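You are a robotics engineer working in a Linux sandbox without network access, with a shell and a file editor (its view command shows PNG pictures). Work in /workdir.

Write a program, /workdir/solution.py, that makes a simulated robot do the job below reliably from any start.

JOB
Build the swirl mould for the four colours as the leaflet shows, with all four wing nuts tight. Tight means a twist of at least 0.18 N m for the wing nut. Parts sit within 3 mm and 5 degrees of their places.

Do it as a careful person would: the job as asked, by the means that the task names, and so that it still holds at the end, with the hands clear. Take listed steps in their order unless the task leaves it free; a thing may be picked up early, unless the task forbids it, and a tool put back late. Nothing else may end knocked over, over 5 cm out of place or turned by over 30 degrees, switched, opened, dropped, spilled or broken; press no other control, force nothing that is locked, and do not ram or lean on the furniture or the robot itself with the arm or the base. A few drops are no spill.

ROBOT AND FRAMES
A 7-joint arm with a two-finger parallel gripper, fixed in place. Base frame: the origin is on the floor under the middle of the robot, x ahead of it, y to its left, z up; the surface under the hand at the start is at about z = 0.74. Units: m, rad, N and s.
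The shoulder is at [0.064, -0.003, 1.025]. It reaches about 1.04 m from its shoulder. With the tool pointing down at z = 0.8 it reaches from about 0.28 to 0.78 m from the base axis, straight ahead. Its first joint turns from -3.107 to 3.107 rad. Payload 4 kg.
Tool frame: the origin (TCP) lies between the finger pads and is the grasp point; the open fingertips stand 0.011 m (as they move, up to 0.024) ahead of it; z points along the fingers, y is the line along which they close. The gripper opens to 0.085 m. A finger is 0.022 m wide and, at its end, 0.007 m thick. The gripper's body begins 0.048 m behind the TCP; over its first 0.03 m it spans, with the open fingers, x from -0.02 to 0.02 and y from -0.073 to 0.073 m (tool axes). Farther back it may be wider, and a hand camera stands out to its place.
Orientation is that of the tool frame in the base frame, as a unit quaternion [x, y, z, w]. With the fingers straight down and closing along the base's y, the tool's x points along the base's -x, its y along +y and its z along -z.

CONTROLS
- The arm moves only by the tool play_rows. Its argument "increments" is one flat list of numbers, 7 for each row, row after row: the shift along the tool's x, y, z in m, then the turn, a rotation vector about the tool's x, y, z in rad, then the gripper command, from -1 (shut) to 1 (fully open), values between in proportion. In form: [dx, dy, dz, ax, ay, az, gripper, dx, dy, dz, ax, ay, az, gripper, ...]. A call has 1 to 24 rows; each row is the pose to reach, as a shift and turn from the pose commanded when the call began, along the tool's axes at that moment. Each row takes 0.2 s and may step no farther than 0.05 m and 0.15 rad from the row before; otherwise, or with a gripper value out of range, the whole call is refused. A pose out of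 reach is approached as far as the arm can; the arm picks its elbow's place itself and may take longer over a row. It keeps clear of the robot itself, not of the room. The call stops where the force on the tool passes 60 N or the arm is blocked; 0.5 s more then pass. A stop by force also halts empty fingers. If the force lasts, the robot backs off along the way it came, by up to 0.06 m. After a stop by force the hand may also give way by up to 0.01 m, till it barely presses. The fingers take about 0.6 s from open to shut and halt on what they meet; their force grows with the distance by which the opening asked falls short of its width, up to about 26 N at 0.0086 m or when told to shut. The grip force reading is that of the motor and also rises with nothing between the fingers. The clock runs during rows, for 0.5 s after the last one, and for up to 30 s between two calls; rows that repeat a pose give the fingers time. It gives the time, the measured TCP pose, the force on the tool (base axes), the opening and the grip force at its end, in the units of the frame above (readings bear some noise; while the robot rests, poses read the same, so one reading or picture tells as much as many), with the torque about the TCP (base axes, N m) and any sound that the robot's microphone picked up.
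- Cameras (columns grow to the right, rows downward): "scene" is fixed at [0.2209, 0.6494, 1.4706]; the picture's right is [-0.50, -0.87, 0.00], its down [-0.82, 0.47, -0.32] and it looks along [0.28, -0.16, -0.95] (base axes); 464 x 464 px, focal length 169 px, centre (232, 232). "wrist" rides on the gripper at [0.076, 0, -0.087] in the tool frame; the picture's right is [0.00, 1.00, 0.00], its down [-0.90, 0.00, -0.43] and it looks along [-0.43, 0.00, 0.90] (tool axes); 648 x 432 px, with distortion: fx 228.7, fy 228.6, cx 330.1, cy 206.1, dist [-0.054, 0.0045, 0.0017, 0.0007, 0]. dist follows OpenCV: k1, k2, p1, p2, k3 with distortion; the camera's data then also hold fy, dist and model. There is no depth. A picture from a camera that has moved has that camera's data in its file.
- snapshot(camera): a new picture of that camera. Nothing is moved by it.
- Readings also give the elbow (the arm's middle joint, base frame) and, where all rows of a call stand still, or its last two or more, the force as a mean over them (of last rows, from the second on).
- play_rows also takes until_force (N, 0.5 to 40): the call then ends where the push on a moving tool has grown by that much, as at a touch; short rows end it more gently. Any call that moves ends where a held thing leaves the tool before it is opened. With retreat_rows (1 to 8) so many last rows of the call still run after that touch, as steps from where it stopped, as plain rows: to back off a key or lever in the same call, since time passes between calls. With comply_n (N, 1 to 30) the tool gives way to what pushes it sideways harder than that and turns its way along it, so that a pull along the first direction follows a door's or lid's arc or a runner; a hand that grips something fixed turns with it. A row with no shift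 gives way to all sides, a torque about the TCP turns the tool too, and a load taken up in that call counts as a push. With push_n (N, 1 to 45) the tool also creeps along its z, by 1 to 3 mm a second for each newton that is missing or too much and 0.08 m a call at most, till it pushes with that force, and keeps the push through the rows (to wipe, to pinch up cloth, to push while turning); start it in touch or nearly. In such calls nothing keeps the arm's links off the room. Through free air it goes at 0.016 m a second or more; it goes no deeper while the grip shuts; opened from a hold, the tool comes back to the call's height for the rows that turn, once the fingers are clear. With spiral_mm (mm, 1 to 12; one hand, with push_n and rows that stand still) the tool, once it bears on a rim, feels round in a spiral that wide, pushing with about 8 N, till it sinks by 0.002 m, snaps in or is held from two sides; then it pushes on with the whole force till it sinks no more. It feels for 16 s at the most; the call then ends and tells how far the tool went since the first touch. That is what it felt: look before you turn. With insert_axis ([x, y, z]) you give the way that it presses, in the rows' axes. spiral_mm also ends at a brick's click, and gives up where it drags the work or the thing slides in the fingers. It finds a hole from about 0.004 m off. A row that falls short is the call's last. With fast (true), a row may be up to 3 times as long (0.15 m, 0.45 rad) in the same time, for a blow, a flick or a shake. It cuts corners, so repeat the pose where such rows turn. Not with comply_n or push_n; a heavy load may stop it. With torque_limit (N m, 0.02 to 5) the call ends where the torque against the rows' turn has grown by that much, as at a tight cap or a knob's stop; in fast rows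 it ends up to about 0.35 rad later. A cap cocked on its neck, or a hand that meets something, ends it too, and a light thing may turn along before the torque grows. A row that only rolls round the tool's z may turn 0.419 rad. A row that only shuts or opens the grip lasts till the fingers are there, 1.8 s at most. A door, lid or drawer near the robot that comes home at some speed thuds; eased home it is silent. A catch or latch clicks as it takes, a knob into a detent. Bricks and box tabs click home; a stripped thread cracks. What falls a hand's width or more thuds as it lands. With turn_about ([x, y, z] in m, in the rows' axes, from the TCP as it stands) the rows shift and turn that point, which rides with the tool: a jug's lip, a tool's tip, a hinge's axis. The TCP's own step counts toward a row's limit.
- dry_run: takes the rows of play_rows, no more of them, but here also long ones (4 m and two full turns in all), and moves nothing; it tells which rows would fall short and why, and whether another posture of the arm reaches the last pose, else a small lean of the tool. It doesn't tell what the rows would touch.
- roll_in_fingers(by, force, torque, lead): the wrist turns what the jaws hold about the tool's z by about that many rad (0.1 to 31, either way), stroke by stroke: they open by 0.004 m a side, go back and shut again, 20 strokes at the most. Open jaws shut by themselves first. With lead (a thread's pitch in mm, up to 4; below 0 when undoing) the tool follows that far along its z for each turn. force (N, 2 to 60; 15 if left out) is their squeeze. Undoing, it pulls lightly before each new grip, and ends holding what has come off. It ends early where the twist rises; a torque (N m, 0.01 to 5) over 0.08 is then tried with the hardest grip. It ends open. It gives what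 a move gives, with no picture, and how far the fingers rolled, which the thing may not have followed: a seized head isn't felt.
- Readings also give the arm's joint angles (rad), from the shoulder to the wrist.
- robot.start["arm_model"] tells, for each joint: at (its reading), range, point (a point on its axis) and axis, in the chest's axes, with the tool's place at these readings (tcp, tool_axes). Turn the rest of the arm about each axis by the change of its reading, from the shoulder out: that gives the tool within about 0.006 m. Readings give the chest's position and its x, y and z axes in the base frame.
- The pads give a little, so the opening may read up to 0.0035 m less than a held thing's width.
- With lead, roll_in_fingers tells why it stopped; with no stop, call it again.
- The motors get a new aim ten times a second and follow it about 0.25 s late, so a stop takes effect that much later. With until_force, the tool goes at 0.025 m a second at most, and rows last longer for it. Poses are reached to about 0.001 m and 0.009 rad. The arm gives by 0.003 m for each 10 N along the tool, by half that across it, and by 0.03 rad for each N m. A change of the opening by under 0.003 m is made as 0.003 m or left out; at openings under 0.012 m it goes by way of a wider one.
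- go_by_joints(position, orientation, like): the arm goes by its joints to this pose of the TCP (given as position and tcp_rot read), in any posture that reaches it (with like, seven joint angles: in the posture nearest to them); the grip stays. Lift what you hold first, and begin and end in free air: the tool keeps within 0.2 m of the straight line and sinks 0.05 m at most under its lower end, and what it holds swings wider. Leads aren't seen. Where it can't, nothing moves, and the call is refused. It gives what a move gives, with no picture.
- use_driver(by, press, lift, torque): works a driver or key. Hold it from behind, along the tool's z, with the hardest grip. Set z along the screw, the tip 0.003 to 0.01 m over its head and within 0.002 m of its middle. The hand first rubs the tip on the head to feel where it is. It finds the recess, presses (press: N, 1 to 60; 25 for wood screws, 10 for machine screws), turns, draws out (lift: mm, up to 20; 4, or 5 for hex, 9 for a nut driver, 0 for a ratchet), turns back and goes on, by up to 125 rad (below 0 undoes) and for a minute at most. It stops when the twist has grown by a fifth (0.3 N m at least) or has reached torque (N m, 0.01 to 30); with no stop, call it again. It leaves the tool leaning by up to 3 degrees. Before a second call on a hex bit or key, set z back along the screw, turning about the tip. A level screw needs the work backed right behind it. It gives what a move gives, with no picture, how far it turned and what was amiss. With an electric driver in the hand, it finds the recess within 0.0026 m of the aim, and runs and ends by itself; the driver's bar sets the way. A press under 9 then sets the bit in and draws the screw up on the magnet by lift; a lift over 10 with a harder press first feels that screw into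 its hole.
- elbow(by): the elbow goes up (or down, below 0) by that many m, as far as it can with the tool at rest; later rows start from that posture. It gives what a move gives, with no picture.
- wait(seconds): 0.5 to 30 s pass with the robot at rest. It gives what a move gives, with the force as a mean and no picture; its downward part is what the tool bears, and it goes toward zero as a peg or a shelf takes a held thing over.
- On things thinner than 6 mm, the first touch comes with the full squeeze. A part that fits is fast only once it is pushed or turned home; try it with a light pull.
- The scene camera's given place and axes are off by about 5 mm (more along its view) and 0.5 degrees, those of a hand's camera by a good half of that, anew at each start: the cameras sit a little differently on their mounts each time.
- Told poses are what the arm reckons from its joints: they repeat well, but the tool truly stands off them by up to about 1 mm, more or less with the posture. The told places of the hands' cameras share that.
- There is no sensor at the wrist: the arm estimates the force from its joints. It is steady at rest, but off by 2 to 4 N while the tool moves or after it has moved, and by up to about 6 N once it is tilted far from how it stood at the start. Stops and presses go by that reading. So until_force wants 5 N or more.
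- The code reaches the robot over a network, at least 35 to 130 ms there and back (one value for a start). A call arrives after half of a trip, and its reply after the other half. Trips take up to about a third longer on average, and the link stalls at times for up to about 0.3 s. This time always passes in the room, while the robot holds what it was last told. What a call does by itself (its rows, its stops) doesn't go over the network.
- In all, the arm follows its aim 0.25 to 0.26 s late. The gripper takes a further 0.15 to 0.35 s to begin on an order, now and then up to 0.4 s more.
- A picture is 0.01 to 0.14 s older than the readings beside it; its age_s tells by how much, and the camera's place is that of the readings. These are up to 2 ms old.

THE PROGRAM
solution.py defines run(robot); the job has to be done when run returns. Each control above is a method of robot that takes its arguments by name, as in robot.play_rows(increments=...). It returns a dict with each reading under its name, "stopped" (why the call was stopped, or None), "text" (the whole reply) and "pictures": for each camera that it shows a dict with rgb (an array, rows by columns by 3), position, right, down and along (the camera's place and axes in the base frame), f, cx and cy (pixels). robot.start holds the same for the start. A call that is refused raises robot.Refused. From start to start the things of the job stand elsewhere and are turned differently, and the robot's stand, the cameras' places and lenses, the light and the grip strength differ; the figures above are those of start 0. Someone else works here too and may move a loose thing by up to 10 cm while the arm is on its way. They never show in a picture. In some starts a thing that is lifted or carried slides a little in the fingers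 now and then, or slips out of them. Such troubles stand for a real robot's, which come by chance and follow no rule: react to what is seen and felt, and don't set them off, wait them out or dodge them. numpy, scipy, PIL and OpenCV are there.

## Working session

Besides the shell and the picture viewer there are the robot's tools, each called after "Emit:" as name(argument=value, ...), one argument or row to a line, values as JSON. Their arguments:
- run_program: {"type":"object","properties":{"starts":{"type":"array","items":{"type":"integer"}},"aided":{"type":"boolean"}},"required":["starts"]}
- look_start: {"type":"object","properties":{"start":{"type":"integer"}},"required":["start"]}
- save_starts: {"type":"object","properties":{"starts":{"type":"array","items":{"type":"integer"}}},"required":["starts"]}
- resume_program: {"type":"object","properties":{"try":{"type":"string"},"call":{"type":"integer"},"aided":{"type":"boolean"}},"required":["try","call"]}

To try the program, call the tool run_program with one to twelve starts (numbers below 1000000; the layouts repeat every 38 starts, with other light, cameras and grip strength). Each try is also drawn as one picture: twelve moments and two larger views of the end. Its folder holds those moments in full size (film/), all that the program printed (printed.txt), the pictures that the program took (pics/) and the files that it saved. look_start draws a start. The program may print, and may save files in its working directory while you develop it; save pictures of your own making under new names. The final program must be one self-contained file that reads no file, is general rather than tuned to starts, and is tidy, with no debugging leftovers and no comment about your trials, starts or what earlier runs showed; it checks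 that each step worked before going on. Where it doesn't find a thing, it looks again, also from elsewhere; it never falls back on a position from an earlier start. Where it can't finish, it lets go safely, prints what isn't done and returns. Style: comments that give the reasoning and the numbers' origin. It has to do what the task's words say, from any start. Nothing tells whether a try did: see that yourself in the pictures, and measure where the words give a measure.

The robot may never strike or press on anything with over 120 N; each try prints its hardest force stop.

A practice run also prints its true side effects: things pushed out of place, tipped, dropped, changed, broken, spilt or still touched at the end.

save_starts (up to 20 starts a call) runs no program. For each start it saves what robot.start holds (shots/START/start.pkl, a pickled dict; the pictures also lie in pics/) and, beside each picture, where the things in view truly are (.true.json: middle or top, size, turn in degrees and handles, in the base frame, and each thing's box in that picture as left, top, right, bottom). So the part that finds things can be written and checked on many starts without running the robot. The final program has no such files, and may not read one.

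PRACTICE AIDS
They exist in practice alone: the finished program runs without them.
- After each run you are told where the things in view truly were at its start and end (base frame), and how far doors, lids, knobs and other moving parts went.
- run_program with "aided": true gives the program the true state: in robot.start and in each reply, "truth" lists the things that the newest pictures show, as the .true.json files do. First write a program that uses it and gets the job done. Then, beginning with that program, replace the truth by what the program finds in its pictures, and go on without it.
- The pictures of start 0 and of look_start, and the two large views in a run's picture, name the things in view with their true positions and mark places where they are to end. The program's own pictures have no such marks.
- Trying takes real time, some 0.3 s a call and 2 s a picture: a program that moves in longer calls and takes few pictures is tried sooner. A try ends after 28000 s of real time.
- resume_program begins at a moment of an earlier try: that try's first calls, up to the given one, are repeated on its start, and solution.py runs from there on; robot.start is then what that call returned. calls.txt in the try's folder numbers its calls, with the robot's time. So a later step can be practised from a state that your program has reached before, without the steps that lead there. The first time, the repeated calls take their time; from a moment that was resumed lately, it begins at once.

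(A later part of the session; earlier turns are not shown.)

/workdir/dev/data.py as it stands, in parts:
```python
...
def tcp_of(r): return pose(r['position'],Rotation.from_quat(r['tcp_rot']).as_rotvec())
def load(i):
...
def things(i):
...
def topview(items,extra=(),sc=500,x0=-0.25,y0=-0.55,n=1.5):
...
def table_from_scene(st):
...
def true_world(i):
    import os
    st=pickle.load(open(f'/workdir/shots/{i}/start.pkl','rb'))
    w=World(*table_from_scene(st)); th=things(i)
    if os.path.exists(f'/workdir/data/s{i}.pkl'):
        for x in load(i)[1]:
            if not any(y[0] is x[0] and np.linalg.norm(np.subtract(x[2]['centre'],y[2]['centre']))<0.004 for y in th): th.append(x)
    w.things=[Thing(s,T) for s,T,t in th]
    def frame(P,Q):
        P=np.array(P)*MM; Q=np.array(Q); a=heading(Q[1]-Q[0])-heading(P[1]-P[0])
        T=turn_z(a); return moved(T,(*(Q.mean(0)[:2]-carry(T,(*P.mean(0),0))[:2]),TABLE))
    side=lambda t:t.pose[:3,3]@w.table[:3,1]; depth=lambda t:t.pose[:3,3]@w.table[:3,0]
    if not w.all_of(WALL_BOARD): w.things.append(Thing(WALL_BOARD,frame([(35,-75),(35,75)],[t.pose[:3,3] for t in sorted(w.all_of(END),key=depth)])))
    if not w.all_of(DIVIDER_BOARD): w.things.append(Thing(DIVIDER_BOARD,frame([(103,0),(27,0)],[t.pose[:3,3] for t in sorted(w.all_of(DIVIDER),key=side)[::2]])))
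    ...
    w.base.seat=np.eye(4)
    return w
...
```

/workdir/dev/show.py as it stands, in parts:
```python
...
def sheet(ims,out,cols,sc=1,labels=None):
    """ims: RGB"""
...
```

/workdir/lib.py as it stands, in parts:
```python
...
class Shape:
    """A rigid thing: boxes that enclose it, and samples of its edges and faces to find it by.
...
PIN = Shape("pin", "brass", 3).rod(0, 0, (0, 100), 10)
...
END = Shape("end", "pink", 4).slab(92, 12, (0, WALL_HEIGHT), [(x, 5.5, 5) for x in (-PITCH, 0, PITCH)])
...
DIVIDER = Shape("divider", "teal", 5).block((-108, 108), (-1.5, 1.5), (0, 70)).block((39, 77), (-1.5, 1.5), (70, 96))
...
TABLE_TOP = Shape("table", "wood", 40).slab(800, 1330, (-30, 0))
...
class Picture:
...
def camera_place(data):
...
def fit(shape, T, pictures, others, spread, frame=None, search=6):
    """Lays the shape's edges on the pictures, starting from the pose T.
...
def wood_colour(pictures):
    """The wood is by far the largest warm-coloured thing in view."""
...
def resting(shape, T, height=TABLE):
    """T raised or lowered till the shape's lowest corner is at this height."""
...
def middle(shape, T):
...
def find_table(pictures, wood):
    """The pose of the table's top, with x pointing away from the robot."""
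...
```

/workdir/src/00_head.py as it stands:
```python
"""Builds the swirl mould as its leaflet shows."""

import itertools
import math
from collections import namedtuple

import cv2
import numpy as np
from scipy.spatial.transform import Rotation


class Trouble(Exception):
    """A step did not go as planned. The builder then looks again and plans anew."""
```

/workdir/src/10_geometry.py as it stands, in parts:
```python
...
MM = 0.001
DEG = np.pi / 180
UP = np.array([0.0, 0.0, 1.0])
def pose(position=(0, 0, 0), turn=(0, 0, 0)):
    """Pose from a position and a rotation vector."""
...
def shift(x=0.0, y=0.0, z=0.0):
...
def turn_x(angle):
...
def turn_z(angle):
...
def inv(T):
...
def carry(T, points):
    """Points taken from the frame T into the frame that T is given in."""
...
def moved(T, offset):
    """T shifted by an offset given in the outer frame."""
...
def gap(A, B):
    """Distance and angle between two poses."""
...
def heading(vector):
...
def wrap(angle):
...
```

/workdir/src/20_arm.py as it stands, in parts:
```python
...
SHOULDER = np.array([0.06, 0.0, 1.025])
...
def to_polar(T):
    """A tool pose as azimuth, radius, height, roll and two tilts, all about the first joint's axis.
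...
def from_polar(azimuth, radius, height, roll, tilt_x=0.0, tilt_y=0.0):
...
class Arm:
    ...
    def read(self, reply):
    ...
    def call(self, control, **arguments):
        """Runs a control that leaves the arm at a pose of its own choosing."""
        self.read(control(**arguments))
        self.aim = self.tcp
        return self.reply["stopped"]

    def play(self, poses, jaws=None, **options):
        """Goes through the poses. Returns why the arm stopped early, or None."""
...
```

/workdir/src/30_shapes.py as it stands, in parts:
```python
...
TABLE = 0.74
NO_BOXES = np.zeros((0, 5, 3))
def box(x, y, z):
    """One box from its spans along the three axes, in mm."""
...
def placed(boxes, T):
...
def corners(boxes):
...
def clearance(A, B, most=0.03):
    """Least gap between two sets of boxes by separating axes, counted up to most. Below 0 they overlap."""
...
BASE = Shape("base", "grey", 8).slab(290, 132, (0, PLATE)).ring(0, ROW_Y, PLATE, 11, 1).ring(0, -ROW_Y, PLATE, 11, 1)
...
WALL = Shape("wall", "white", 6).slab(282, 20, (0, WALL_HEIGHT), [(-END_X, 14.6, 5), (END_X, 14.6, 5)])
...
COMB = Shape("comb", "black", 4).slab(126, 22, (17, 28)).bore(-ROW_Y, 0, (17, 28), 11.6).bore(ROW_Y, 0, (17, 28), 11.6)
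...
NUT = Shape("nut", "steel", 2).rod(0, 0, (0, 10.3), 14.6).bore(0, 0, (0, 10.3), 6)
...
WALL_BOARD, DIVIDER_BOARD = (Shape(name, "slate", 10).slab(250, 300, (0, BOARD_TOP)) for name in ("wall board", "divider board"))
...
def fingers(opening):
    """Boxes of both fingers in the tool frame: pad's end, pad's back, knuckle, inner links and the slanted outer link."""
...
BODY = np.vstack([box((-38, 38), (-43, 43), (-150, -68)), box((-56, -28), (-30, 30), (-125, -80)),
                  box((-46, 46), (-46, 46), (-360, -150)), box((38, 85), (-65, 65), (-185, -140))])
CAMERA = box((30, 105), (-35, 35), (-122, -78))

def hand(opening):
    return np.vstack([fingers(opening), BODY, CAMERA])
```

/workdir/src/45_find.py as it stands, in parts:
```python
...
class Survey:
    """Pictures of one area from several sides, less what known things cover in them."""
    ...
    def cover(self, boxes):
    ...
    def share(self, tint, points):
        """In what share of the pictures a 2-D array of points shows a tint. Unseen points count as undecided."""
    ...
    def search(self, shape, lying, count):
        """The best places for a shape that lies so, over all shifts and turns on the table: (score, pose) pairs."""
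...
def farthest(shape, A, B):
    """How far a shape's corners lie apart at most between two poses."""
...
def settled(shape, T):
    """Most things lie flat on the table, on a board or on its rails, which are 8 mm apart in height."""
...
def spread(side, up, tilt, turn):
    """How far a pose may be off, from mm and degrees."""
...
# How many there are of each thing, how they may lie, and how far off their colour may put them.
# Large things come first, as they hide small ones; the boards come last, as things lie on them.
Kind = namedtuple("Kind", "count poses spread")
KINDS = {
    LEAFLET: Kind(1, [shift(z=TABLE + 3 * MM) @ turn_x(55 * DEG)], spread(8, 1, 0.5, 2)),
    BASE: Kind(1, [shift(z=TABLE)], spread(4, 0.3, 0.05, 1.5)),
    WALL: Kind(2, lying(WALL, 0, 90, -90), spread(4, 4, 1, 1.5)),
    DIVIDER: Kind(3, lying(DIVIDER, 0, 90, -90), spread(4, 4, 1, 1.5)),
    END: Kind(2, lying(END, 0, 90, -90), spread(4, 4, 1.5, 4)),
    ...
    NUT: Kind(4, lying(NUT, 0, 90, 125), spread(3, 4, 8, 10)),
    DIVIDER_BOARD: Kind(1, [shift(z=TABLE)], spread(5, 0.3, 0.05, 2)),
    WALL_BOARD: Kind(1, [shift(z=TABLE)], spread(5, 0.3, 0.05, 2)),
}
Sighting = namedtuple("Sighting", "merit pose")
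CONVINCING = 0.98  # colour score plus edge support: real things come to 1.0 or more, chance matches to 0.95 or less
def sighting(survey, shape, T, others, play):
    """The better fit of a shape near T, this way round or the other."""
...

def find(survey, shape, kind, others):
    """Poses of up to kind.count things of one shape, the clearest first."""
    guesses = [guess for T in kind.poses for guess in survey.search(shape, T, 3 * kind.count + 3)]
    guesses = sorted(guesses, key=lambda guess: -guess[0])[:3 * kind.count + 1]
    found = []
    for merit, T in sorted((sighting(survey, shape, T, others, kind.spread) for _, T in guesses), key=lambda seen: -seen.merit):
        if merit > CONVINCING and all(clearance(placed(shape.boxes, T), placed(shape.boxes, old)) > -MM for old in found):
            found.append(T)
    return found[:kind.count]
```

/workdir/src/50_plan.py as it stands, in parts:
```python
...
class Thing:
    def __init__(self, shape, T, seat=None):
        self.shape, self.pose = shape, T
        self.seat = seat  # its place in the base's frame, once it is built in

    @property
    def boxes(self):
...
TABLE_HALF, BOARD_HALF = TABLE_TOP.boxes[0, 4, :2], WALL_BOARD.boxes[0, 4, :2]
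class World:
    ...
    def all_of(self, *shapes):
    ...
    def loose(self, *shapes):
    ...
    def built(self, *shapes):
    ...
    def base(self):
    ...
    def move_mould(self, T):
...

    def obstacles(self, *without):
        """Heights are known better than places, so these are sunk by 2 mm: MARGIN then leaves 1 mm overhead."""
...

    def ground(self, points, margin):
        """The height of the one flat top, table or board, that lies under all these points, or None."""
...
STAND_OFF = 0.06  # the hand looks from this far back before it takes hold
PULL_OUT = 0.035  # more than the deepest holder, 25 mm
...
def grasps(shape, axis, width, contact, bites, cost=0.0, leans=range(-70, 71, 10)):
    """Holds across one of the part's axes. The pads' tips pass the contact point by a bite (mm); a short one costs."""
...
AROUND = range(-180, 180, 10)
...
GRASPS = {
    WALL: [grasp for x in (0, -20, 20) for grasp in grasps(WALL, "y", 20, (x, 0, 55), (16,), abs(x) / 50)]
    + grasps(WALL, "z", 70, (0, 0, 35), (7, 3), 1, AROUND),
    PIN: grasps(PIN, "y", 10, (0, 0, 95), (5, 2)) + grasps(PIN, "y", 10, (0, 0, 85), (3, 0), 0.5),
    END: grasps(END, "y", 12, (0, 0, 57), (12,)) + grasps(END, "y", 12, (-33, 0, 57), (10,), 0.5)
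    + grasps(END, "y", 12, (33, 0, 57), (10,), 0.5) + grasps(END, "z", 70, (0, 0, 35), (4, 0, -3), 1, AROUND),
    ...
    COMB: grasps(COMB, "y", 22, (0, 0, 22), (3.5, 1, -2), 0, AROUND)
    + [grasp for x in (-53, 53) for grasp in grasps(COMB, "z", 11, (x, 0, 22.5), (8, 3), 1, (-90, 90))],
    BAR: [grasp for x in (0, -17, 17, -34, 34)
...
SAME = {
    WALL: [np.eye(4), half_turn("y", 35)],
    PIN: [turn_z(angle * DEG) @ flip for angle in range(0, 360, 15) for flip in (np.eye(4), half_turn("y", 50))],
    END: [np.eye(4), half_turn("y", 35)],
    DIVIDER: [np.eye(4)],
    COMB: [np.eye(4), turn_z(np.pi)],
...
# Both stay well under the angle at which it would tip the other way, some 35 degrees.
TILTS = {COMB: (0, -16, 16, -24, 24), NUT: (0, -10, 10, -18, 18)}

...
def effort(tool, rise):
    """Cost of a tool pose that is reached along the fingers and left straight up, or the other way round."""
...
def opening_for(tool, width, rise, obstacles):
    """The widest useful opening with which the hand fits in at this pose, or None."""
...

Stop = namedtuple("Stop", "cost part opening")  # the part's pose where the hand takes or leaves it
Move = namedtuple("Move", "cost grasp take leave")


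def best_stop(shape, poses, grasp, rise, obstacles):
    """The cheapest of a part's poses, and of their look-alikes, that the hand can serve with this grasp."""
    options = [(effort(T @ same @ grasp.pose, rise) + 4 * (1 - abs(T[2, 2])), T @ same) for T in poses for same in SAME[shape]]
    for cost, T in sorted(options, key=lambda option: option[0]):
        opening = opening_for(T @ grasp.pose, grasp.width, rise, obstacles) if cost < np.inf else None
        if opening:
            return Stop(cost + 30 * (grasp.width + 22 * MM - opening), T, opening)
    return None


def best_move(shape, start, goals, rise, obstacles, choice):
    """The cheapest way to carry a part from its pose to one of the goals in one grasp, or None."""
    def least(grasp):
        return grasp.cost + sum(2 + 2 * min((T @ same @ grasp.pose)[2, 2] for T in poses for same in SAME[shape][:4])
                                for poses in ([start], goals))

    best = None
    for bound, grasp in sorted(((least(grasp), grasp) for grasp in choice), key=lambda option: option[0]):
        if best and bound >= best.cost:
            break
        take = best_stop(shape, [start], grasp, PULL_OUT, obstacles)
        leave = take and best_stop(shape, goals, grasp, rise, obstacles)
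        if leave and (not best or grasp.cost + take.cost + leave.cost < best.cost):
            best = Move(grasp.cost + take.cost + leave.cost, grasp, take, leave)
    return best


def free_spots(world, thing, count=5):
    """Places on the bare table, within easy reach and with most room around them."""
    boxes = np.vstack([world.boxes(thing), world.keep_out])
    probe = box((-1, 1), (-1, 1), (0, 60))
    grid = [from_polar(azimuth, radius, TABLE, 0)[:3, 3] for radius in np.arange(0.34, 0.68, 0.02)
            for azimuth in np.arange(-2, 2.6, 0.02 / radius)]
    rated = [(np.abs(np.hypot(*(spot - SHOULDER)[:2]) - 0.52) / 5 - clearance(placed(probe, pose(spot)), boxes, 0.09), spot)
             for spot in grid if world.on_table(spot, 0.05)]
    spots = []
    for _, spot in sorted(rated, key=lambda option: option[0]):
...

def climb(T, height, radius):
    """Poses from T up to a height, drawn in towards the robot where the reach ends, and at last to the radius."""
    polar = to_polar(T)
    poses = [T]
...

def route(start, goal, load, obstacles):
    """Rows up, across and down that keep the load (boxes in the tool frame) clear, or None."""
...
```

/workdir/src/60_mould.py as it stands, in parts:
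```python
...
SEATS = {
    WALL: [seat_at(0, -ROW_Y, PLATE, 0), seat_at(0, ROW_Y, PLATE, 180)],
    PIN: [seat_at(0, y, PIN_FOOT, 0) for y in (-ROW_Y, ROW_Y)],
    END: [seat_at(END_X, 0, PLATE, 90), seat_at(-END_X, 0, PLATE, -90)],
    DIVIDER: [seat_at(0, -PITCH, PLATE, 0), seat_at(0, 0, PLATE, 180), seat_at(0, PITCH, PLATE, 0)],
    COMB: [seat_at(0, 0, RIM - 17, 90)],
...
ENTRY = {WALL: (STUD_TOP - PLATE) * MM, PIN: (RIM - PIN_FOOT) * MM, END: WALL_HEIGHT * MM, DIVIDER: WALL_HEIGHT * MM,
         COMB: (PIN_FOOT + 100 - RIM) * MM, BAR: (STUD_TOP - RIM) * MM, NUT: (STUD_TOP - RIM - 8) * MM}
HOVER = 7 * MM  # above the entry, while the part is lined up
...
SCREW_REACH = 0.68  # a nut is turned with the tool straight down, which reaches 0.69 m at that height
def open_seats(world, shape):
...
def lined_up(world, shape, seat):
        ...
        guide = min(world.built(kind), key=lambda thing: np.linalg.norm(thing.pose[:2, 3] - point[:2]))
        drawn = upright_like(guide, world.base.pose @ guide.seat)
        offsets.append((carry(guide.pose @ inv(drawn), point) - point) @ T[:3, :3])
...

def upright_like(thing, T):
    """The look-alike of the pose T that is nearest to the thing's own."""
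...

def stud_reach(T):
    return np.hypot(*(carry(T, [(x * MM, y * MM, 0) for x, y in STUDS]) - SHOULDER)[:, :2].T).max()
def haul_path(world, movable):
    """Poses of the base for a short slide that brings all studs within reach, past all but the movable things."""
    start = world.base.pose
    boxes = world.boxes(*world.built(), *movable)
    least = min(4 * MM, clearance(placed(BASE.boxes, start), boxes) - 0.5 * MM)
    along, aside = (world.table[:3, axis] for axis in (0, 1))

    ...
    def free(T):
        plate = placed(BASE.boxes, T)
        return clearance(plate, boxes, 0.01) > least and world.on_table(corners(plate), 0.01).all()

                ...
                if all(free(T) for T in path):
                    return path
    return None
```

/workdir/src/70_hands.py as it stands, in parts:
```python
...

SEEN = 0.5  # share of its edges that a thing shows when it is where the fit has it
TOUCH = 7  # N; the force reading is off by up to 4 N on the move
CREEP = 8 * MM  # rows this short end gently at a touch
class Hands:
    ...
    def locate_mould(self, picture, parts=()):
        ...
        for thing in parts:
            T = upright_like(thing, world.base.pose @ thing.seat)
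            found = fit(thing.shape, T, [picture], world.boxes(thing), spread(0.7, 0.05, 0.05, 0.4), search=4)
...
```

```bash
cd /workdir; python - <<'EOF'
import re
s=open('src/50_plan.py').read()
a=s.index('Stop = namedtuple'); b=s.index('def climb(')
new='''Stop = namedtuple("Stop", "cost part opening")  # the part's pose where the hand takes or leaves it
Hold = namedtuple("Hold", "grasp take")
Move = namedtuple("Move", "cost grasp take leave")


def look_alikes(shape, poses):
    return (np.array(poses)[:, None] @ np.array(SAME[shape])).reshape(-1, 4, 4)


def best_stop(poses, grasp, rise, obstacles):
    """The cheapest of a part's poses that the hand can serve with this grasp, or None."""
    tools = poses @ grasp.pose
    lowest = (tools[:, 2, :3] @ outline(grasp.width).T).min(1) + tools[:, 2, 3]
    options = [(effort(tools[i], rise) + 4 * (1 - np.abs(poses[i, 2, :3]).max()), i) for i in np.nonzero(lowest > TABLE)[0]]
    for cost, i in sorted(options):
        opening = opening_for(tools[i], grasp.width, rise, obstacles) if cost < np.inf else None
        if opening:
            return Stop(cost + 30 * (grasp.width + 22 * MM - opening), poses[i], opening)
    return None


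def holds_for(shape, T, obstacles):
    """All grasps with which a part can be taken from this pose."""
    poses = look_alikes(shape, [T])
    holds = [Hold(grasp, best_stop(poses, grasp, PULL_OUT, obstacles)) for grasp in GRASPS[shape]]
    return [hold for hold in holds if hold.take]


def best_move(shape, holds, goals, rise, obstacles):
    """The cheapest way to bring a part to one of the goals with one of these holds, or None."""
    if not goals:
        return None
    goals = look_alikes(shape, goals)
    bounds = [grasp.cost + take.cost + 2 + 2 * (goals[:, 2, :3] @ grasp.pose[:3, 2]).min() for grasp, take in holds]
    best = None
    for i in np.argsort(bounds):
        if best and bounds[i] >= best.cost:
            break
        grasp, take = holds[i]
        leave = best_stop(goals, grasp, rise, obstacles)
        if leave and (not best or grasp.cost + take.cost + leave.cost < best.cost):
            best = Move(grasp.cost + take.cost + leave.cost, grasp, take, leave)
    return best


def free_spots(world, thing, count=10):
    """Places on the table or on a board, within easy reach and with most room around them."""
    boxes = world.in_the_way(thing)
    probe = box((-1, 1), (-1, 1), (0, 60))
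    rated = []
    for radius in np.arange(0.34, 0.68, 0.02):
        for azimuth in heading(world.table[:3, 0]) + np.arange(-1.5, 1.5, 0.02 / radius):
            spot = from_polar(azimuth, radius, TABLE, 0)[:3, 3]
            if world.ground(spot[None], 0.035):
                rated.append((abs(radius - 0.54) / 5 - clearance(placed(probe, pose(spot)), boxes, 0.08), spot))
    spots = []
    for _, spot in sorted(rated, key=lambda option: option[0]):
        if len(spots) < count and all(np.linalg.norm(spot - other) > 0.07 for other in spots):
            spots.append(spot)
    return spots


def set_down_poses(world, thing, spot, turn):
    """A part's poses on a spot, turned so and then all the way round, where it keeps clear of other things."""
    boxes, poses = world.in_the_way(thing), []
    for yaw in range(0, 360, 15):
        T = turn_z(yaw * DEG) @ turn
        T = moved(T, spot - middle(thing.shape, T))
        height = world.ground(corners(placed(thing.shape.boxes, T)), 0.01)
        if height and clearance(placed(thing.shape.boxes, resting(thing.shape, T, height)), boxes) > 0.012:
            poses.append(resting(thing.shape, T, height))
    return poses


def best_set_down(world, thing, holds):
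    """A move to a free spot that stands the part up or, failing that, lays it so that the next move can."""
    shape, obstacles = thing.shape, world.obstacles(thing)
    spots = free_spots(world, thing)
    standing = [[T for tilt in TILTS.get(shape, (0,)) for T in set_down_poses(world, thing, spot, turn_x(tilt * DEG))]
                for spot in spots]
    for goals in standing:
        move = best_move(shape, holds, goals, PULL_OUT, obstacles)
        if move:
            return move
    for spot, goals in zip(spots, standing):
        poses = set_down_poses(world, thing, spot, thing.pose)
        while move := best_move(shape, holds, poses, PULL_OUT, obstacles):
            if best_move(shape, holds_for(shape, move.leave.part, obstacles), goals, PULL_OUT, obstacles):
                return move
            poses = [T for T in poses if gap(upright_like(shape, T, move.leave.part), move.leave.part)[1] > 20 * DEG]
    return None


def upright_like(shape, T, other):
    """The look-alike of the pose T that is nearest to the other."""
    return min(look_alikes(shape, [T]), key=lambda like: gap(like, other)[1])


'''
s=s[:a]+new+s[b:]
s=s.replace('''    def obstacles(self, *without):''','''    def in_the_way(self, thing):
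        """What a part that is set down has to keep clear of: all but the boards' own slabs."""
        boards = self.all_of(WALL_BOARD, DIVIDER_BOARD)
        return np.vstack([self.boxes(thing, *boards), self.keep_out] + [board.boxes[1:] for board in boards])

    def obstacles(self, *without):''')
s=s.replace('upright_like','nearest_like')
open('src/50_plan.py','w').write(s)

s=open('src/30_shapes.py').read()
s=s.replace('''def hand(opening):
    return np.vstack([fingers(opening), BODY, CAMERA])
''','''@functools.cache
def hand(opening):
    return np.vstack([fingers(opening), BODY, CAMERA])


@functools.cache
def hand_corners(opening):
    return corners(hand(opening))
''')
open('src/30_shapes.py','w').write(s)
s=open('src/50_plan.py').read().replace('outline(grasp.width)','hand_corners(grasp.width)'); open('src/50_plan.py','w').write(s)
s=open('src/00_head.py').read().replace('import itertools','import functools\nimport itertools'); open('src/00_head.py','w').write(s)

s=open('src/60_mould.py').read()
a=s.index('def upright_like'); b=s.index('def stud_reach')
s=s[:a]+'''def best_fitting(world, thing, holds):
    """The cheapest move of a part into one of its open seats, and that seat; or None."""
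    shape = thing.shape
    spins = [np.eye(4)]
    if shape is NUT:  # it goes on at any turn, but has to be seen from straight above to find the stud
        spins = [turn_z(angle * DEG) for angle in range(0, 180, 30)]
        holds = [hold for hold in holds if hold.grasp.pose[2, 2] < -0.99]
    options = [(best_move(shape, holds, [world.base.pose @ seat @ spin for spin in spins], ENTRY[shape] + HOVER,
                          world.obstacles(thing)), seat) for seat in open_seats(world, shape)]
    return min((option for option in options if option[0]), key=lambda option: option[0].cost, default=None)


'''+s[b:]
s=s.replace("drawn = upright_like(guide, world.base.pose @ guide.seat)","drawn = nearest_like(kind, world.base.pose @ guide.seat, guide.pose)")
s=s.replace("world.on_table(corners(plate), 0.01).all()","world.ground(corners(plate[:1]), 0.001) == TABLE")
open('src/60_mould.py','w').write(s)
s=open('src/70_hands.py').read()
s=s.replace("T = upright_like(thing, world.base.pose @ thing.seat)","T = nearest_like(thing.shape, world.base.pose @ thing.seat, thing.pose)")
open('src/70_hands.py','w').write(s)

s=open('dev/data.py').read()
s=s.replace("w=World(*table_from_scene(st)); th=things(i)","w=World(table_from_scene(st)[0]); th=things(i)\n    if os.path.exists(f'/workdir/data/w{i}.pkl'): w.table,w.cloth,_=pickle.load(open(f'/workdir/data/w{i}.pkl','rb'))")
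open('dev/data.py','w').write(s)
EOF
python --version
cat > dev/sim.py <<'EOF'
from data import *
import time
def lean(T): return np.degrees(np.arccos(np.clip(-T[2,2],-1,1)))
def one(i):
    w=true_world(i); out=[]; t0=time.time(); at=[from_polar(heading(w.table[:3,0]),0.5,1.05,0)]
    def do(t,m,tag):
        ob=w.obstacles(t); A=m.take.part@m.grasp.pose; B=m.leave.part@m.grasp.pose
        r1=route(at[0],A@shift(z=-STAND_OFF),hand(m.take.opening),w.obstacles())
        rise=PULL_OUT if tag else ENTRY[t.shape]+HOVER
        r2=route(moved(A,PULL_OUT*UP),moved(B,rise*UP),np.vstack([hand(m.grasp.width),placed(t.shape.boxes,inv(m.grasp.pose))]),ob)
        at[0]=B@shift(z=-STAND_OFF); t.pose=m.leave.part
        if tag or lean(A)>1 or not(r1 and r2): out.append(f"{t.shape.name[0]}{tag}{lean(A):.0f}/{lean(B):.0f}"+('' if r1 else '!R1')+('' if r2 else '!R2'))
    H=lambda t:holds_for(t.shape,t.pose,w.obstacles(t))
    def stage(t):
        hs=H(t); m=best_set_down(w,t,hs)
        if not m: out.append(t.shape.name+f'!NOSTAGE{len(hs)}'); return False
        do(t,m,'s')
        if t.pose[2,2]>0.85: t.pose=resting(t.shape,pose(t.pose[:3,3],(0,0,heading(t.pose[:3,0]))),w.ground(t.pose[None,:3,3],0))
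        return True
    for shape in SEATS:
        tries=0
        while w.loose(shape) and open_seats(w,shape) and tries<12:
            if w.built(WALL) and stud_reach(w.base.pose)>SCREW_REACH:
                mov=w.loose(NUT)+w.loose(COMB); path=haul_path(w,mov)
                if path is None: out.append('!NOHAUL'); return out,w
                w.keep_out=np.vstack([placed(BASE.boxes[:1],T) for T in path])
                for t in mov:
                    if clearance(t.boxes,w.keep_out)<0.004: stage(t)
                d=gap(w.base.pose,path[-1]); out.append(f'H{d[0]*1000:.0f},{d[1]/DEG:.0f}'); w.move_mould(path[-1]); w.keep_out=NO_BOXES
            opts=[(o,t) for t in w.loose(shape) if (o:=best_fitting(w,t,H(t)))]
            if opts:
                (m,seat),t=min(opts,key=lambda o:o[0][0].cost); do(t,m,''); t.seat=seat
            else:
                tries+=1
                if not any(stage(t) for t in w.loose(shape)): break
        if w.loose(shape): out.append('!LEFT_'+shape.name); return out,w
    out.append(f'{time.time()-t0:.0f}s')
    return out,w
if __name__=='__main__':
    from multiprocessing import Pool
    L=[int(a) for a in sys.argv[1:]] or range(38)
    def f(i): return ' '.join(one(i)[0])
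    with Pool(2) as p:
        for i,o in zip(L,p.imap(f,L)): print(i,o,flush=True)
EOF
./build.sh; cd dev; export OMP_NUM_THREADS=1; time timeout 560 python sim.py
```

```text
Python 3.13.15
1493 solution.py
0 H30,8 d10/10 b20/20 ns30/42 ns20/52 ns10/62 ns30/42 12s
1 ns10/10 H80,0 w20/20 e10/10 d10/10 c10/10 ns40/32 ns30/42 ns20/52 ns10/62 13s
2 e10/10 d10/10 c10/10 ns30/42 ns20/52 nut!NOSTAGE0 !LEFT_nut
3 H20,4 w10/10 e10/10 d10/10 c10/10 ns20/20 ns30/42 ns0/0 ns20/52 ns40/32 ns10/10 ns20/52 15s
4 H50,6 w10/10 p10/10 e10/10 d10/10 d10/10 ns30/42 ns30/42 ns0/0 ns40/32 11s
5 ns10/62 H110,6 w40/40 e10/10 d10/10 d20/20 c10/10 b10/10 ns20/52 ns20/52 ns20/52 11s
6 H50,0 w20/20 d10/10 d20/20 b10/10 b10/10 ns20/20 ns30/42 ns10/10 ns30/42 ns0/72 14s
7 H70,4 w30/30 e10/10 d10/10 d20/20 c20/20 b10/10 ns40/32 nut!NOSTAGE0 ns20/52 nut!NOSTAGE0 !LEFT_nut
8 w10/10 H70,10 w20/20 p10/10 e10/10 d10/10 c10/10 ns30/42 ns20/52 ns30/42 ns30/42 10s
9 e10/10 c10/10 ns20/52 ns10/10 ns30/42 ns30/42 11s
10 e10/10 d10/10 comb!NOSTAGE0 !LEFT_comb
11 H70,2 wall!NOSTAGE0 !LEFT_wall
12 w10/10 d10/10 d20/20 ns0/0 ns30/42 ns30/42 ns20/20 ns30/42 ns20/52 16s
13 p10/10 e10/10 c20/20 ns30/42 ns30/42 ns30/42 ns10/10 ns30/42 14s
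14 w10/10 ns10/10 H110,44 e10/10 d10/10 d20/20 b10/10 b10/10 nut!NOSTAGE0 ns20/52 nut!NOSTAGE0 ns30/42 nut!NOSTAGE0 !LEFT_nut
15 ns10/62 cs0/0 H80,0 w20/20 e10/10 d10/10 c10/10 ns0/72 6s
16 w30/30 e20/20 c10/10 ns0/72!R2 n0/0!R1 4s
17 H32,10 e10/10 d10/10 d30/30 b10/10 ns20/52 ns20/20 ns40/32 ns10/62 ns20/52 14s
18 e10/10 d10/10 ns20/52 ns30/42 ns20/52 10s
19 cs0/0 H31,4 w10/10 d10/10 ds30/30 d10/10 b10/10 ns30/42 ns30/42 ns30/42 10s
20 w20/20 e10/10 d10/10 ns10/10 ns20/52 ns10/62 8s
21 w10/10 e20/20 ns30/42 ns30/42 ns10/10 ns20/52 7s
22 w10/10 ns0/72 ns10/10 ns20/52 nut!NOSTAGE0 !LEFT_nut
23 H10,0 e10/10 d10/10 d20/20 b10/10 ns20/52 ns0/0 ns30/42 ns10/10 ns30/42 9s
24 e10/10 ns10/62 ns30/42 5s
25 e20/20 ns0/0 ns20/52 ns30/42 7s
26 H80,0 w10/10 e10/10 d10/10 d10/10 ns30/42 ns30/42 ns10/62 8s
27 e20/20 d10/10 c10/10 b10/10 ns30/42 ns30/42 6s
28 e10/10 d10/10 ns10/10 ns20/52 ns30/42 ns20/52 ns20/20 ns30/42 13s
29 w10/10 e10/10 d10/10 comb!NOSTAGE0 !LEFT_comb
30 H20,14 w10/10 e10/10 d10/10 d10/10 b10/10 ns30/42 ns30/42 6s
31 H60,20 w10/10 d20/20 d30/30 b10/10 ns0/72 ns10/10 ns30/42 ns10/62 ns20/20 ns30/42 14s
32 H11,6 e10/10 d10/10 d20/20 ns20/52 ns20/52 ns30/42 7s
33 H0,4 e10/10 d10/10 d20/20 ns10/62 ns30/42 ns30/42 8s
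34 H70,0 w10/10 d10/10 d20/20 b10/10 ns30/42 ns30/30 ns20/52 7s
35 H20,0 w10/10 d10/10 comb!NOSTAGE0 !LEFT_comb
36 H30,6 w10/10 cs40/40 c10/10 ns30/42 ns20/52 ns0/72 ns0/0 ns20/52 9s
37 p10/10 d10/10 c10/10 ns20/20 ns20/52 ns30/42 6s
real	2m51.367s
user	5m36.152s
sys	0m0.841s
```

```bash
cd /workdir/dev; export OMP_NUM_THREADS=1; cat > tmp.py <<'EOF'
from sim import *
ims=[]
for i in (2,7,14,22,10,29,35,19):
    o,w=one(i) if i!=19 else (0,true_world(19))
    t=[t for t in w.loose(COMB) or w.loose(NUT)][0]
    print(i,t.shape.name,to_polar(t.pose)[:3].round(3),'x-axis vs radial',round(wrap(heading(t.pose[:3,0])-heading(t.pose[:3,3]-SHOULDER))/DEG),t.pose[2,:3].round(2),[(u.shape.name,round(clearance(t.boxes,u.boxes)*1000)) for u in w.things if u is not t and clearance(t.boxes,u.boxes)<0.03])
    c=t.pose[:3,3]
    ims.append(topview([(u.shape,u.pose) for u in w.things],[(t.boxes,(0,255,0))],sc=1000,x0=c[0]-0.17,y0=c[1]-0.17,n=0.34))
sheet(ims,'/workdir/v/a.png',4)
EOF
python tmp.py
```

```text
2 nut [-0.192  0.51   0.747] x-axis vs radial 180 [0. 1. 0.] [('divider board', -2)]
7 nut [0.867 0.503 0.747] x-axis vs radial 92 [0. 1. 0.] [('base', 14), ('wall', 18)]
14 nut [0.135 0.692 0.747] x-axis vs radial 6 [0. 1. 0.] [('divider board', 0)]
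22 nut [0.834 0.318 0.747] x-axis vs radial -135 [0. 1. 0.] [('base', 27)]
10 comb [1.571 0.592 0.751] x-axis vs radial -42 [0. 1. 0.] [('wall board', 7)]
29 comb [0.953 0.711 0.74 ] x-axis vs radial -110 [0. 0. 1.] [('base', 19), ('wall', 23)]
35 comb [1.063 0.571 0.751] x-axis vs radial -25 [0. 1. 0.] [('wall board', 7)]
19 comb [0.484 0.376 0.74 ] x-axis vs radial 133 [0. 0. 1.] [('base', 20)]
```

View /workdir/v/a.png

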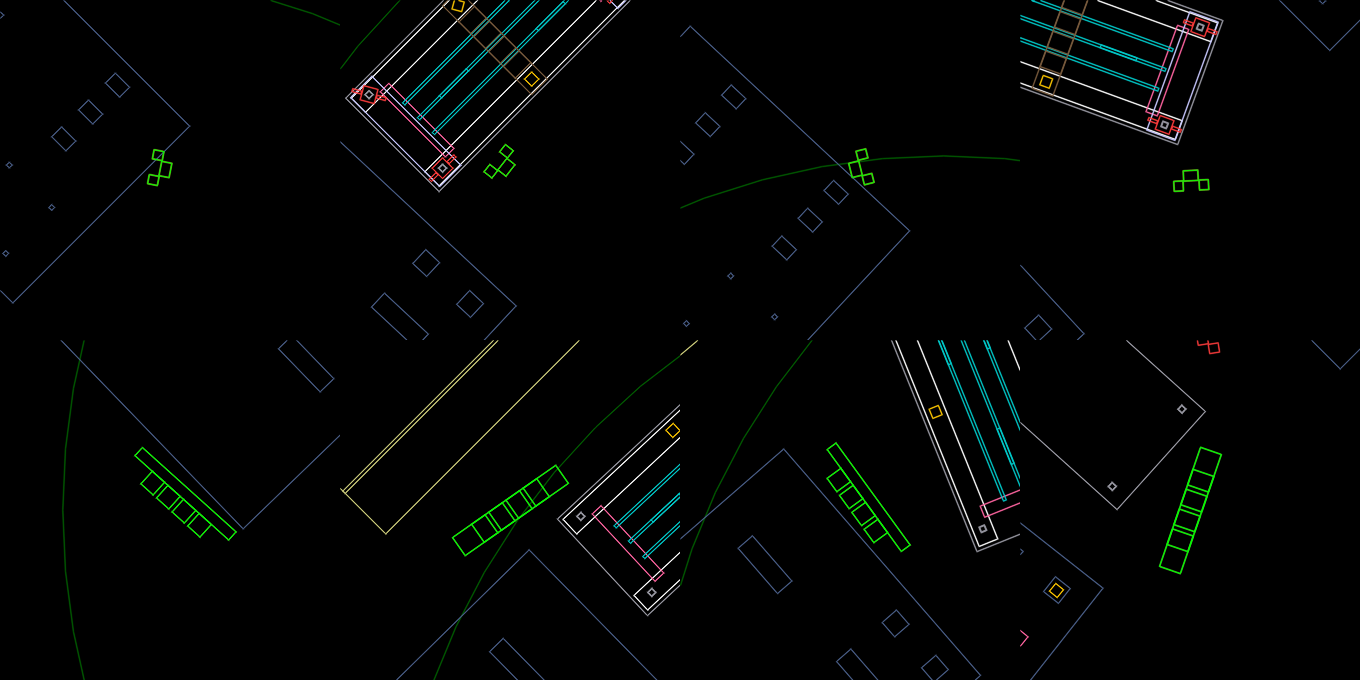

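```bash
cd /workdir/dev; export OMP_NUM_THREADS=1; cat > tmp.py <<'EOF'
from data import *
import os
for i in range(38):
    st=pickle.load(open(f'/workdir/shots/{i}/start.pkl','rb'))
    sc=st['pictures']['scene']; p=Picture(sc,shift(z=-5),0.085,shift(z=5)@camera_place(sc))
    tcp=tcp_of(st); q=Picture(st['pictures']['wrist'],tcp,st['opening'],inv(tcp)@camera_place(st['pictures']['wrist']))
    try: T=find_table([p,q],[wood_colour([p]),wood_colour([q])])
    except Trouble as e: print(i,e); continue
    R=pickle.load(open(f'/workdir/data/w{i}.pkl','rb'))[0] if os.path.exists(f'/workdir/data/w{i}.pkl') else None
    D=inv(R if R is not None else table_from_scene(st)[0])@T
    print(i,'*' if R is None else '',(D[:2,3]*1000).round(),round(heading(D[:3,0])/DEG,1),'|',carry(inv(T),SHOULDER)[:2].round(2),round(wrap(to_polar(tcp)[0]-heading(T[:3,0]))/DEG),st['joint angles'][6],end=' ;; ' if i%2==0 else '\n')
EOF
python tmp.py
```

```text
0  [-11. -10.] 0.3 | [-0.69 -0.01] 10 2.161 ;; 1  [ 1. 54.] -0.0 | [-0.76 -0.11] 24 1.936
2  [-14.  15.] 0.4 | [-0.64  0.01] -54 -2.309 ;; 3  [  6. -16.] -0.0 | [-0.71 -0.03] 40 1.635
4  [ -3. -11.] -0.2 | [-0.75 -0.01] 10 2.142 ;; 5  [ 6. 98.] -0.3 | [-0.79 -0.12] -39 -2.334
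6  [ -4. -12.] 0.1 | [-0.75  0.05] -17 2.491 ;; 7  [-5. 15.] -0.1 | [-0.75  0.03] -11 2.443
8  [-2. 19.] -0.1 | [-0.75 -0.06] 14 2.136 ;; 9  [ 3. -5.] -0.4 | [-0.71 -0.06] 51 1.48
10  [  9. -10.] -0.2 | [-0.71  0.04] -15 2.468 ;; 11  [-18. -34.] -1.2 | [-0.74  0.06] -17 2.51
12  [14.  6.] 0.1 | [-0.67  0.13] 3 2.311 ;; 13  [ -2. -25.] -0.1 | [-0.58  0.11] 25 2.443
14  [  2. -14.] 1.3 | [-0.8  0. ] -30 2.122 ;; 15 * [ 14. -23.] 0.4 | [-0.75 -0.02] 1 2.323
16 * [-1.  5.] 0.7 | [-0.65 -0.01] 47 1.511 ;; 17  [10.  9.] -0.1 | [-0.71  0.13] 2 2.307
18  [-5. -3.] 0.6 | [-0.7   0.05] 15 2.073 ;; 19  [-12. -19.] -0.2 | [-0.69  0.16] -60 -2.587
20 * [-16. -24.] 1.3 | [-0.69  0.1 ] 8 2.173 ;; 21 * [-10.  -7.] 0.3 | [-0.65  0.02] -39 2.616
22  [-6.  6.] -0.7 | [-0.65 -0.02] -12 2.457 ;; 23 * [60. 19.] -0.2 | [-0.7   0.14] 20 2.011
24 * [13.  4.] 0.1 | [-0.58  0.04] 41 2.367 ;; 25 * [-10.   7.] -0.0 | [-0.67 -0.01] -22 2.482
26 * [ 5. -8.] -0.1 | [-0.76  0.02] 18 2.026 ;; 27 * [0. 4.] -0.5 | [-0.66  0.03] -34 2.4
28  [ -2. -13.] -0.3 | [-0.65  0.09] -33 2.429 ;; 29 * [-1. -4.] -0.0 | [-0.7   0.04] -28 2.606
30 * [-11.  22.] 0.5 | [-0.76 -0.02] -40 2.641 ;; 31  [  6. -20.] 0.5 | [-0.76  0.11] 34 1.745
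32 * [-13.  10.] -0.2 | [-0.7   0.08] 21 2.014 ;; 33  [20. -7.] 1.2 | [-0.64  0.16] -15 2.473
34  [  3. -35.] -0.2 | [-0.76  0.06] -32 2.503 ;; 35  [2. 8.] 0.5 | [-0.71 -0.01] 2 2.33
36 * [1. 8.] -0.4 | [-0.71 -0.06] -40 2.41 ;; 37 * [ 1. 27.] -0.1 | [-0.59  0.11] 19 2.477
```

```bash
cd /workdir; python - <<'EOF'
def sub(path,*pairs):
    s=open(path).read()
    for a,b in zip(pairs[::2],pairs[1::2]):
        assert s.count(a)==1,(path,a,s.count(a))
        s=s.replace(a,b)
    open(path,'w').write(s)
open('dev/sub.py','w').write('''def sub(path,*pairs):
    path='/workdir/'+path; s=open(path).read()
    for a,b in zip(pairs[::2],pairs[1::2]):
        assert s.count(a)==1,(path,a,s.count(a))
        s=s.replace(a,b)
    open(path,'w').write(s)
def cut(path,start,end,new):
    path='/workdir/'+path; s=open(path).read(); a=s.index(start); b=s.index(end,a) if end else len(s)
    open(path,'w').write(s[:a]+new+s[b:])
''')
sub('src/00_head.py','from scipy.spatial','from scipy.optimize import linear_sum_assignment\nfrom scipy.spatial')
sub('src/20_arm.py','''        self.read(control(**arguments))
''','''        try:
            self.read(control(**arguments))
        except self.robot.Refused as refusal:
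            raise Trouble(f"the robot refused a move ({refusal})") from refusal
''')
sub('src/50_plan.py','''[grasp for x in (-53, 53) for grasp in grasps(COMB, "z", 11, (x, 0, 22.5), (8, 3), 1, (-90, 90))],''',
'''[grasp for x in (-55, 55) for grasp in grasps(COMB, "z", 11, (x, 0, 22.5), (6, 2, -2), 1, AROUND)]
    + grasps(COMB, "z", 28, (0, 0, 14), (6,), 1, AROUND),''',
'TILTS = {COMB: (0, -16, 16, -24, 24),','TILTS = {COMB: (0, -16, 16, -22, 22, -27, 27),',
'''once it is built in
''','''once it is built in
        self.tight = shape is not NUT
''')
sub('src/45_find.py','''def find(survey, shape, kind, others):
    """Poses of up to kind.count things of one shape, the clearest first."""
    guesses = [guess for T in kind.poses for guess in survey.search(shape, T, 3 * kind.count + 3)]
    guesses = sorted(guesses, key=lambda guess: -guess[0])[:3 * kind.count + 1]
    found = []
    for merit, T in sorted((sighting(survey, shape, T, others, kind.spread) for _, T in guesses), key=lambda seen: -seen.merit):
''','''def find(survey, shape, kind, others, hints=()):
    """Poses of up to kind.count things of one shape, the clearest first. Hints are places where one was seen before."""
    guesses = [guess for T in kind.poses for guess in survey.search(shape, T, 3 * kind.count + 3)]
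    guesses = [T for _, T in sorted(guesses, key=lambda guess: -guess[0])[:3 * kind.count + 1]] + list(hints)
    found = []
    for merit, T in sorted((sighting(survey, shape, T, others, kind.spread) for T in guesses), key=lambda seen: -seen.merit):
''','''    DIVIDER_BOARD: Kind(1, [shift(z=TABLE)], spread(5, 0.3, 0.05, 2)),
    WALL_BOARD: Kind(1, [shift(z=TABLE)], spread(5, 0.3, 0.05, 2)),
}
''','''}
BOARDS = Kind(2, [shift(z=TABLE)], spread(5, 0.3, 0.05, 2))
''','; the boards come last, as things lie on them','')
EOF
cat > src/65_stock.py <<'EOF'
# ---------------------------------------------------------------------------
# Taking stock: from a round of pictures to the things on the table.
# ---------------------------------------------------------------------------

SEEN = 0.5  # share of its edges that a thing shows when it is where the fit has it


def find_table(pictures, wood):
    """The pose of the table's top, with x pointing away from the robot."""
    survey = Survey(pictures, wood, shift(*SHOULDER[:2], TABLE), (1.4, 1.4), 0.012)
    guesses = survey.search(TABLE_TOP, shift(z=TABLE), 1)
    if not guesses:
        raise Trouble("the table is not in sight")
    T = fit(TABLE_TOP, guesses[0][1], pictures, NO_BOXES, spread(15, 0.5, 0.05, 1.5)).pose
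    return T if (T[:3, 3] - SHOULDER) @ T[:3, 0] > 0 else T @ turn_z(np.pi)


def table_survey(world, pictures, wood):
    return Survey(pictures, wood, world.table, TABLE_HALF - 5 * MM, 3 * MM)


def joined(things, T):
    """Several things as one shape with its origin at T."""
    whole = Shape("mould", "something", 6)
    for thing in things:
        local = inv(T) @ thing.pose
        edges, faces = thing.shape.edges @ local[:3, :3].T, thing.shape.faces @ local[:3, :3].T
        edges[:, 0] += local[:3, 3]
        faces[:, 0] += local[:3, 3]
        whole.edges, whole.faces = np.vstack([whole.edges, edges]), np.vstack([whole.faces, faces])
        whole.radii = np.append(whole.radii, thing.shape.radii)
        whole.boxes = whole.cores = np.vstack([whole.cores, placed(thing.shape.cores, local)])
    return whole


def find_mould(survey, world):
    """Finds the base, or the mould as far as it is built."""
    built = world.built()
    shape = joined(built, world.base.pose) if len(built) > 1 else BASE
    found = find(survey, shape, KINDS[BASE], world.boxes(*built), [thing.pose for thing in world.all_of(BASE)])
    if not found:
        raise Trouble("the mould is not in sight")
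    if not built:
        world.things.append(Thing(BASE, found[0], np.eye(4)))
    world.move_mould(min(found[0], found[0] @ turn_z(np.pi), key=lambda T: gap(T, world.base.pose)[1]))


def find_board(survey, world, shape, parts, hints):
    """The boards look alike, either way round. The parts in its holders, on the +x half, tell which is which."""
    def evidence(T):
        places = [carry(inv(T), thing.pose[:3, 3]) for thing in world.loose(*parts)]
        return (sum(0 < x < BOARD_HALF[0] and abs(y) < BOARD_HALF[1] for x, y, _ in places)
                + sum(farthest(shape, T, hint) < 0.03 for hint in hints))

    slabs = find(survey, shape, BOARDS, world.boxes(), hints)
    if slabs:
        world.things.append(Thing(shape, max((T @ turn_z(turn) for T in slabs for turn in (0, np.pi)), key=evidence)))
        survey.cover(world.things[-1].boxes)


def take_stock(world, pictures, wood, held):
    """Finds everything anew. Only what is built in or in the hand is remembered."""
    survey = table_survey(world, pictures, wood)
    before = {shape: [thing.pose for thing in world.loose(shape)] for shape in (*KINDS, WALL_BOARD, DIVIDER_BOARD)}
    world.things = world.built()
    for shape, kind in KINDS.items():
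        missing = kind.count - len(world.built(shape)) - (held is not None and held.shape is shape)
        if shape is BASE:
            find_mould(survey, world)
            survey.cover(world.boxes())
        elif missing:
            world.things += [Thing(shape, T) for T in find(survey, shape, kind._replace(count=missing), world.boxes(), before[shape])]
            survey.cover(world.boxes(*world.built()))
    for shape, parts in ((DIVIDER_BOARD, [DIVIDER]), (WALL_BOARD, [END, PIN])):
        find_board(survey, world, shape, parts, before[shape])
    # Now that it is known what hides what, each fit is worth doing again.
    for thing in world.loose(*SEATS):
        again = fit(thing.shape, thing.pose, pictures, world.boxes(thing), KINDS[thing.shape].spread, search=0)
        thing.pose = settled(thing.shape, again.pose)
    cloth = survey.floor[survey.share("purple", survey.floor + (TABLE + 5 * MM) * UP) > 0.7]
    world.cloth = cloth[::10] + TABLE * UP
    world.things += [held] if held else []


def find_again(world, thing, pictures, wood):
    """Finds one loose part in close pictures, whichever way it lies."""
    shape, others = thing.shape, world.boxes(thing)
    reach = np.ptp(corners(shape.boxes), axis=0).max() / 2 + 0.025
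    survey = Survey(pictures, wood, pose(middle(shape, thing.pose)), (reach, reach), shape.step / 2 * MM)
    survey.cover(world.boxes(thing, *world.all_of(WALL_BOARD, DIVIDER_BOARD)))
    found = find(survey, shape, KINDS[shape]._replace(count=1), others, [thing.pose])
    if not found or any(clearance(placed(shape.boxes, found[0]), other.boxes) < -2 * MM
                        for other in world.loose(shape) if other is not thing):
        raise Trouble(f"the {shape.name} is not where it was")
    thing.pose = settled(shape, fit(shape, found[0], pictures, others, KINDS[shape].spread, search=3).pose)


EOF
rm src/55_stock.py
python - <<'EOF'
import sys; sys.path.insert(0,'/workdir/dev')
from sub import *
cut('src/60_mould.py','def best_fitting','def stud_reach','''def due(world):
    """The kind of part that the leaflet asks for next, or None."""
    return next((shape for shape in SEATS if open_seats(world, shape)), None)


def best_fitting(world, thing, holds, seat):
    """The cheapest move of a part into a seat, or None."""
    shape, spins = thing.shape, [0]
    if shape is NUT:  # it goes on at any turn, but has to be seen from straight above to find the stud
        spins = np.arange(0, 180, 30) * DEG
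        holds = [hold for hold in holds if hold.grasp.pose[2, 2] < -0.99]
    goals = [world.base.pose @ seat @ turn_z(spin) for spin in spins]
    return best_move(shape, holds, goals, ENTRY[shape] + HOVER, world.obstacles(thing))


def pairing(world, shape):
    """Loose parts matched with open seats so that the last one too can be put in; the easiest pair first."""
    things, seats = world.loose(shape), open_seats(world, shape)
    costs = np.full((len(things), len(seats)), 99.0)
    for i, thing in enumerate(things):
        holds = holds_for(shape, thing.pose, world.obstacles(thing))
        for j, seat in enumerate(seats):
            move = best_fitting(world, thing, holds, seat)
            costs[i, j] = move.cost if move else costs[i, j]
    return [(things[i], seats[j]) for i, j in sorted(zip(*linear_sum_assignment(costs)), key=lambda pair: costs[pair])]


def site(path):
    """The room that the base sweeps on a path, and that the finished mould takes at its end."""
    return np.vstack([placed(BASE.boxes[:1], T) for T in path] + [placed(box((-145, 145), (-66, 66), (0, 120)), path[-1])])


''')
sub('src/60_mould.py','''    start = world.base.pose
    boxes =''','''    start = world.base.pose
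    if stud_reach(start) <= SCREW_REACH:
        return [start]
    boxes =''','''                    return path
    return None
''','''                    return path
    raise Trouble("there is no room to bring the mould within reach")
''')
cut('src/70_hands.py','SEEN = 0.5','TOUCH = 7','')
EOF
sed -i 's/^# ----*$/# ---------------------------------------------------------------------------/' src/70_hands.py; head -12 src/70_hands.py
```

```text
# ---------------------------------------------------------------------------
# Handling: look, take, carry, slide home.
# ---------------------------------------------------------------------------


TOUCH = 7  # N; the force reading is off by up to 4 N on the move
CREEP = 8 * MM  # rows this short end gently at a touch


class Hands:
    def __init__(self, robot):
        self.robot = robot
```

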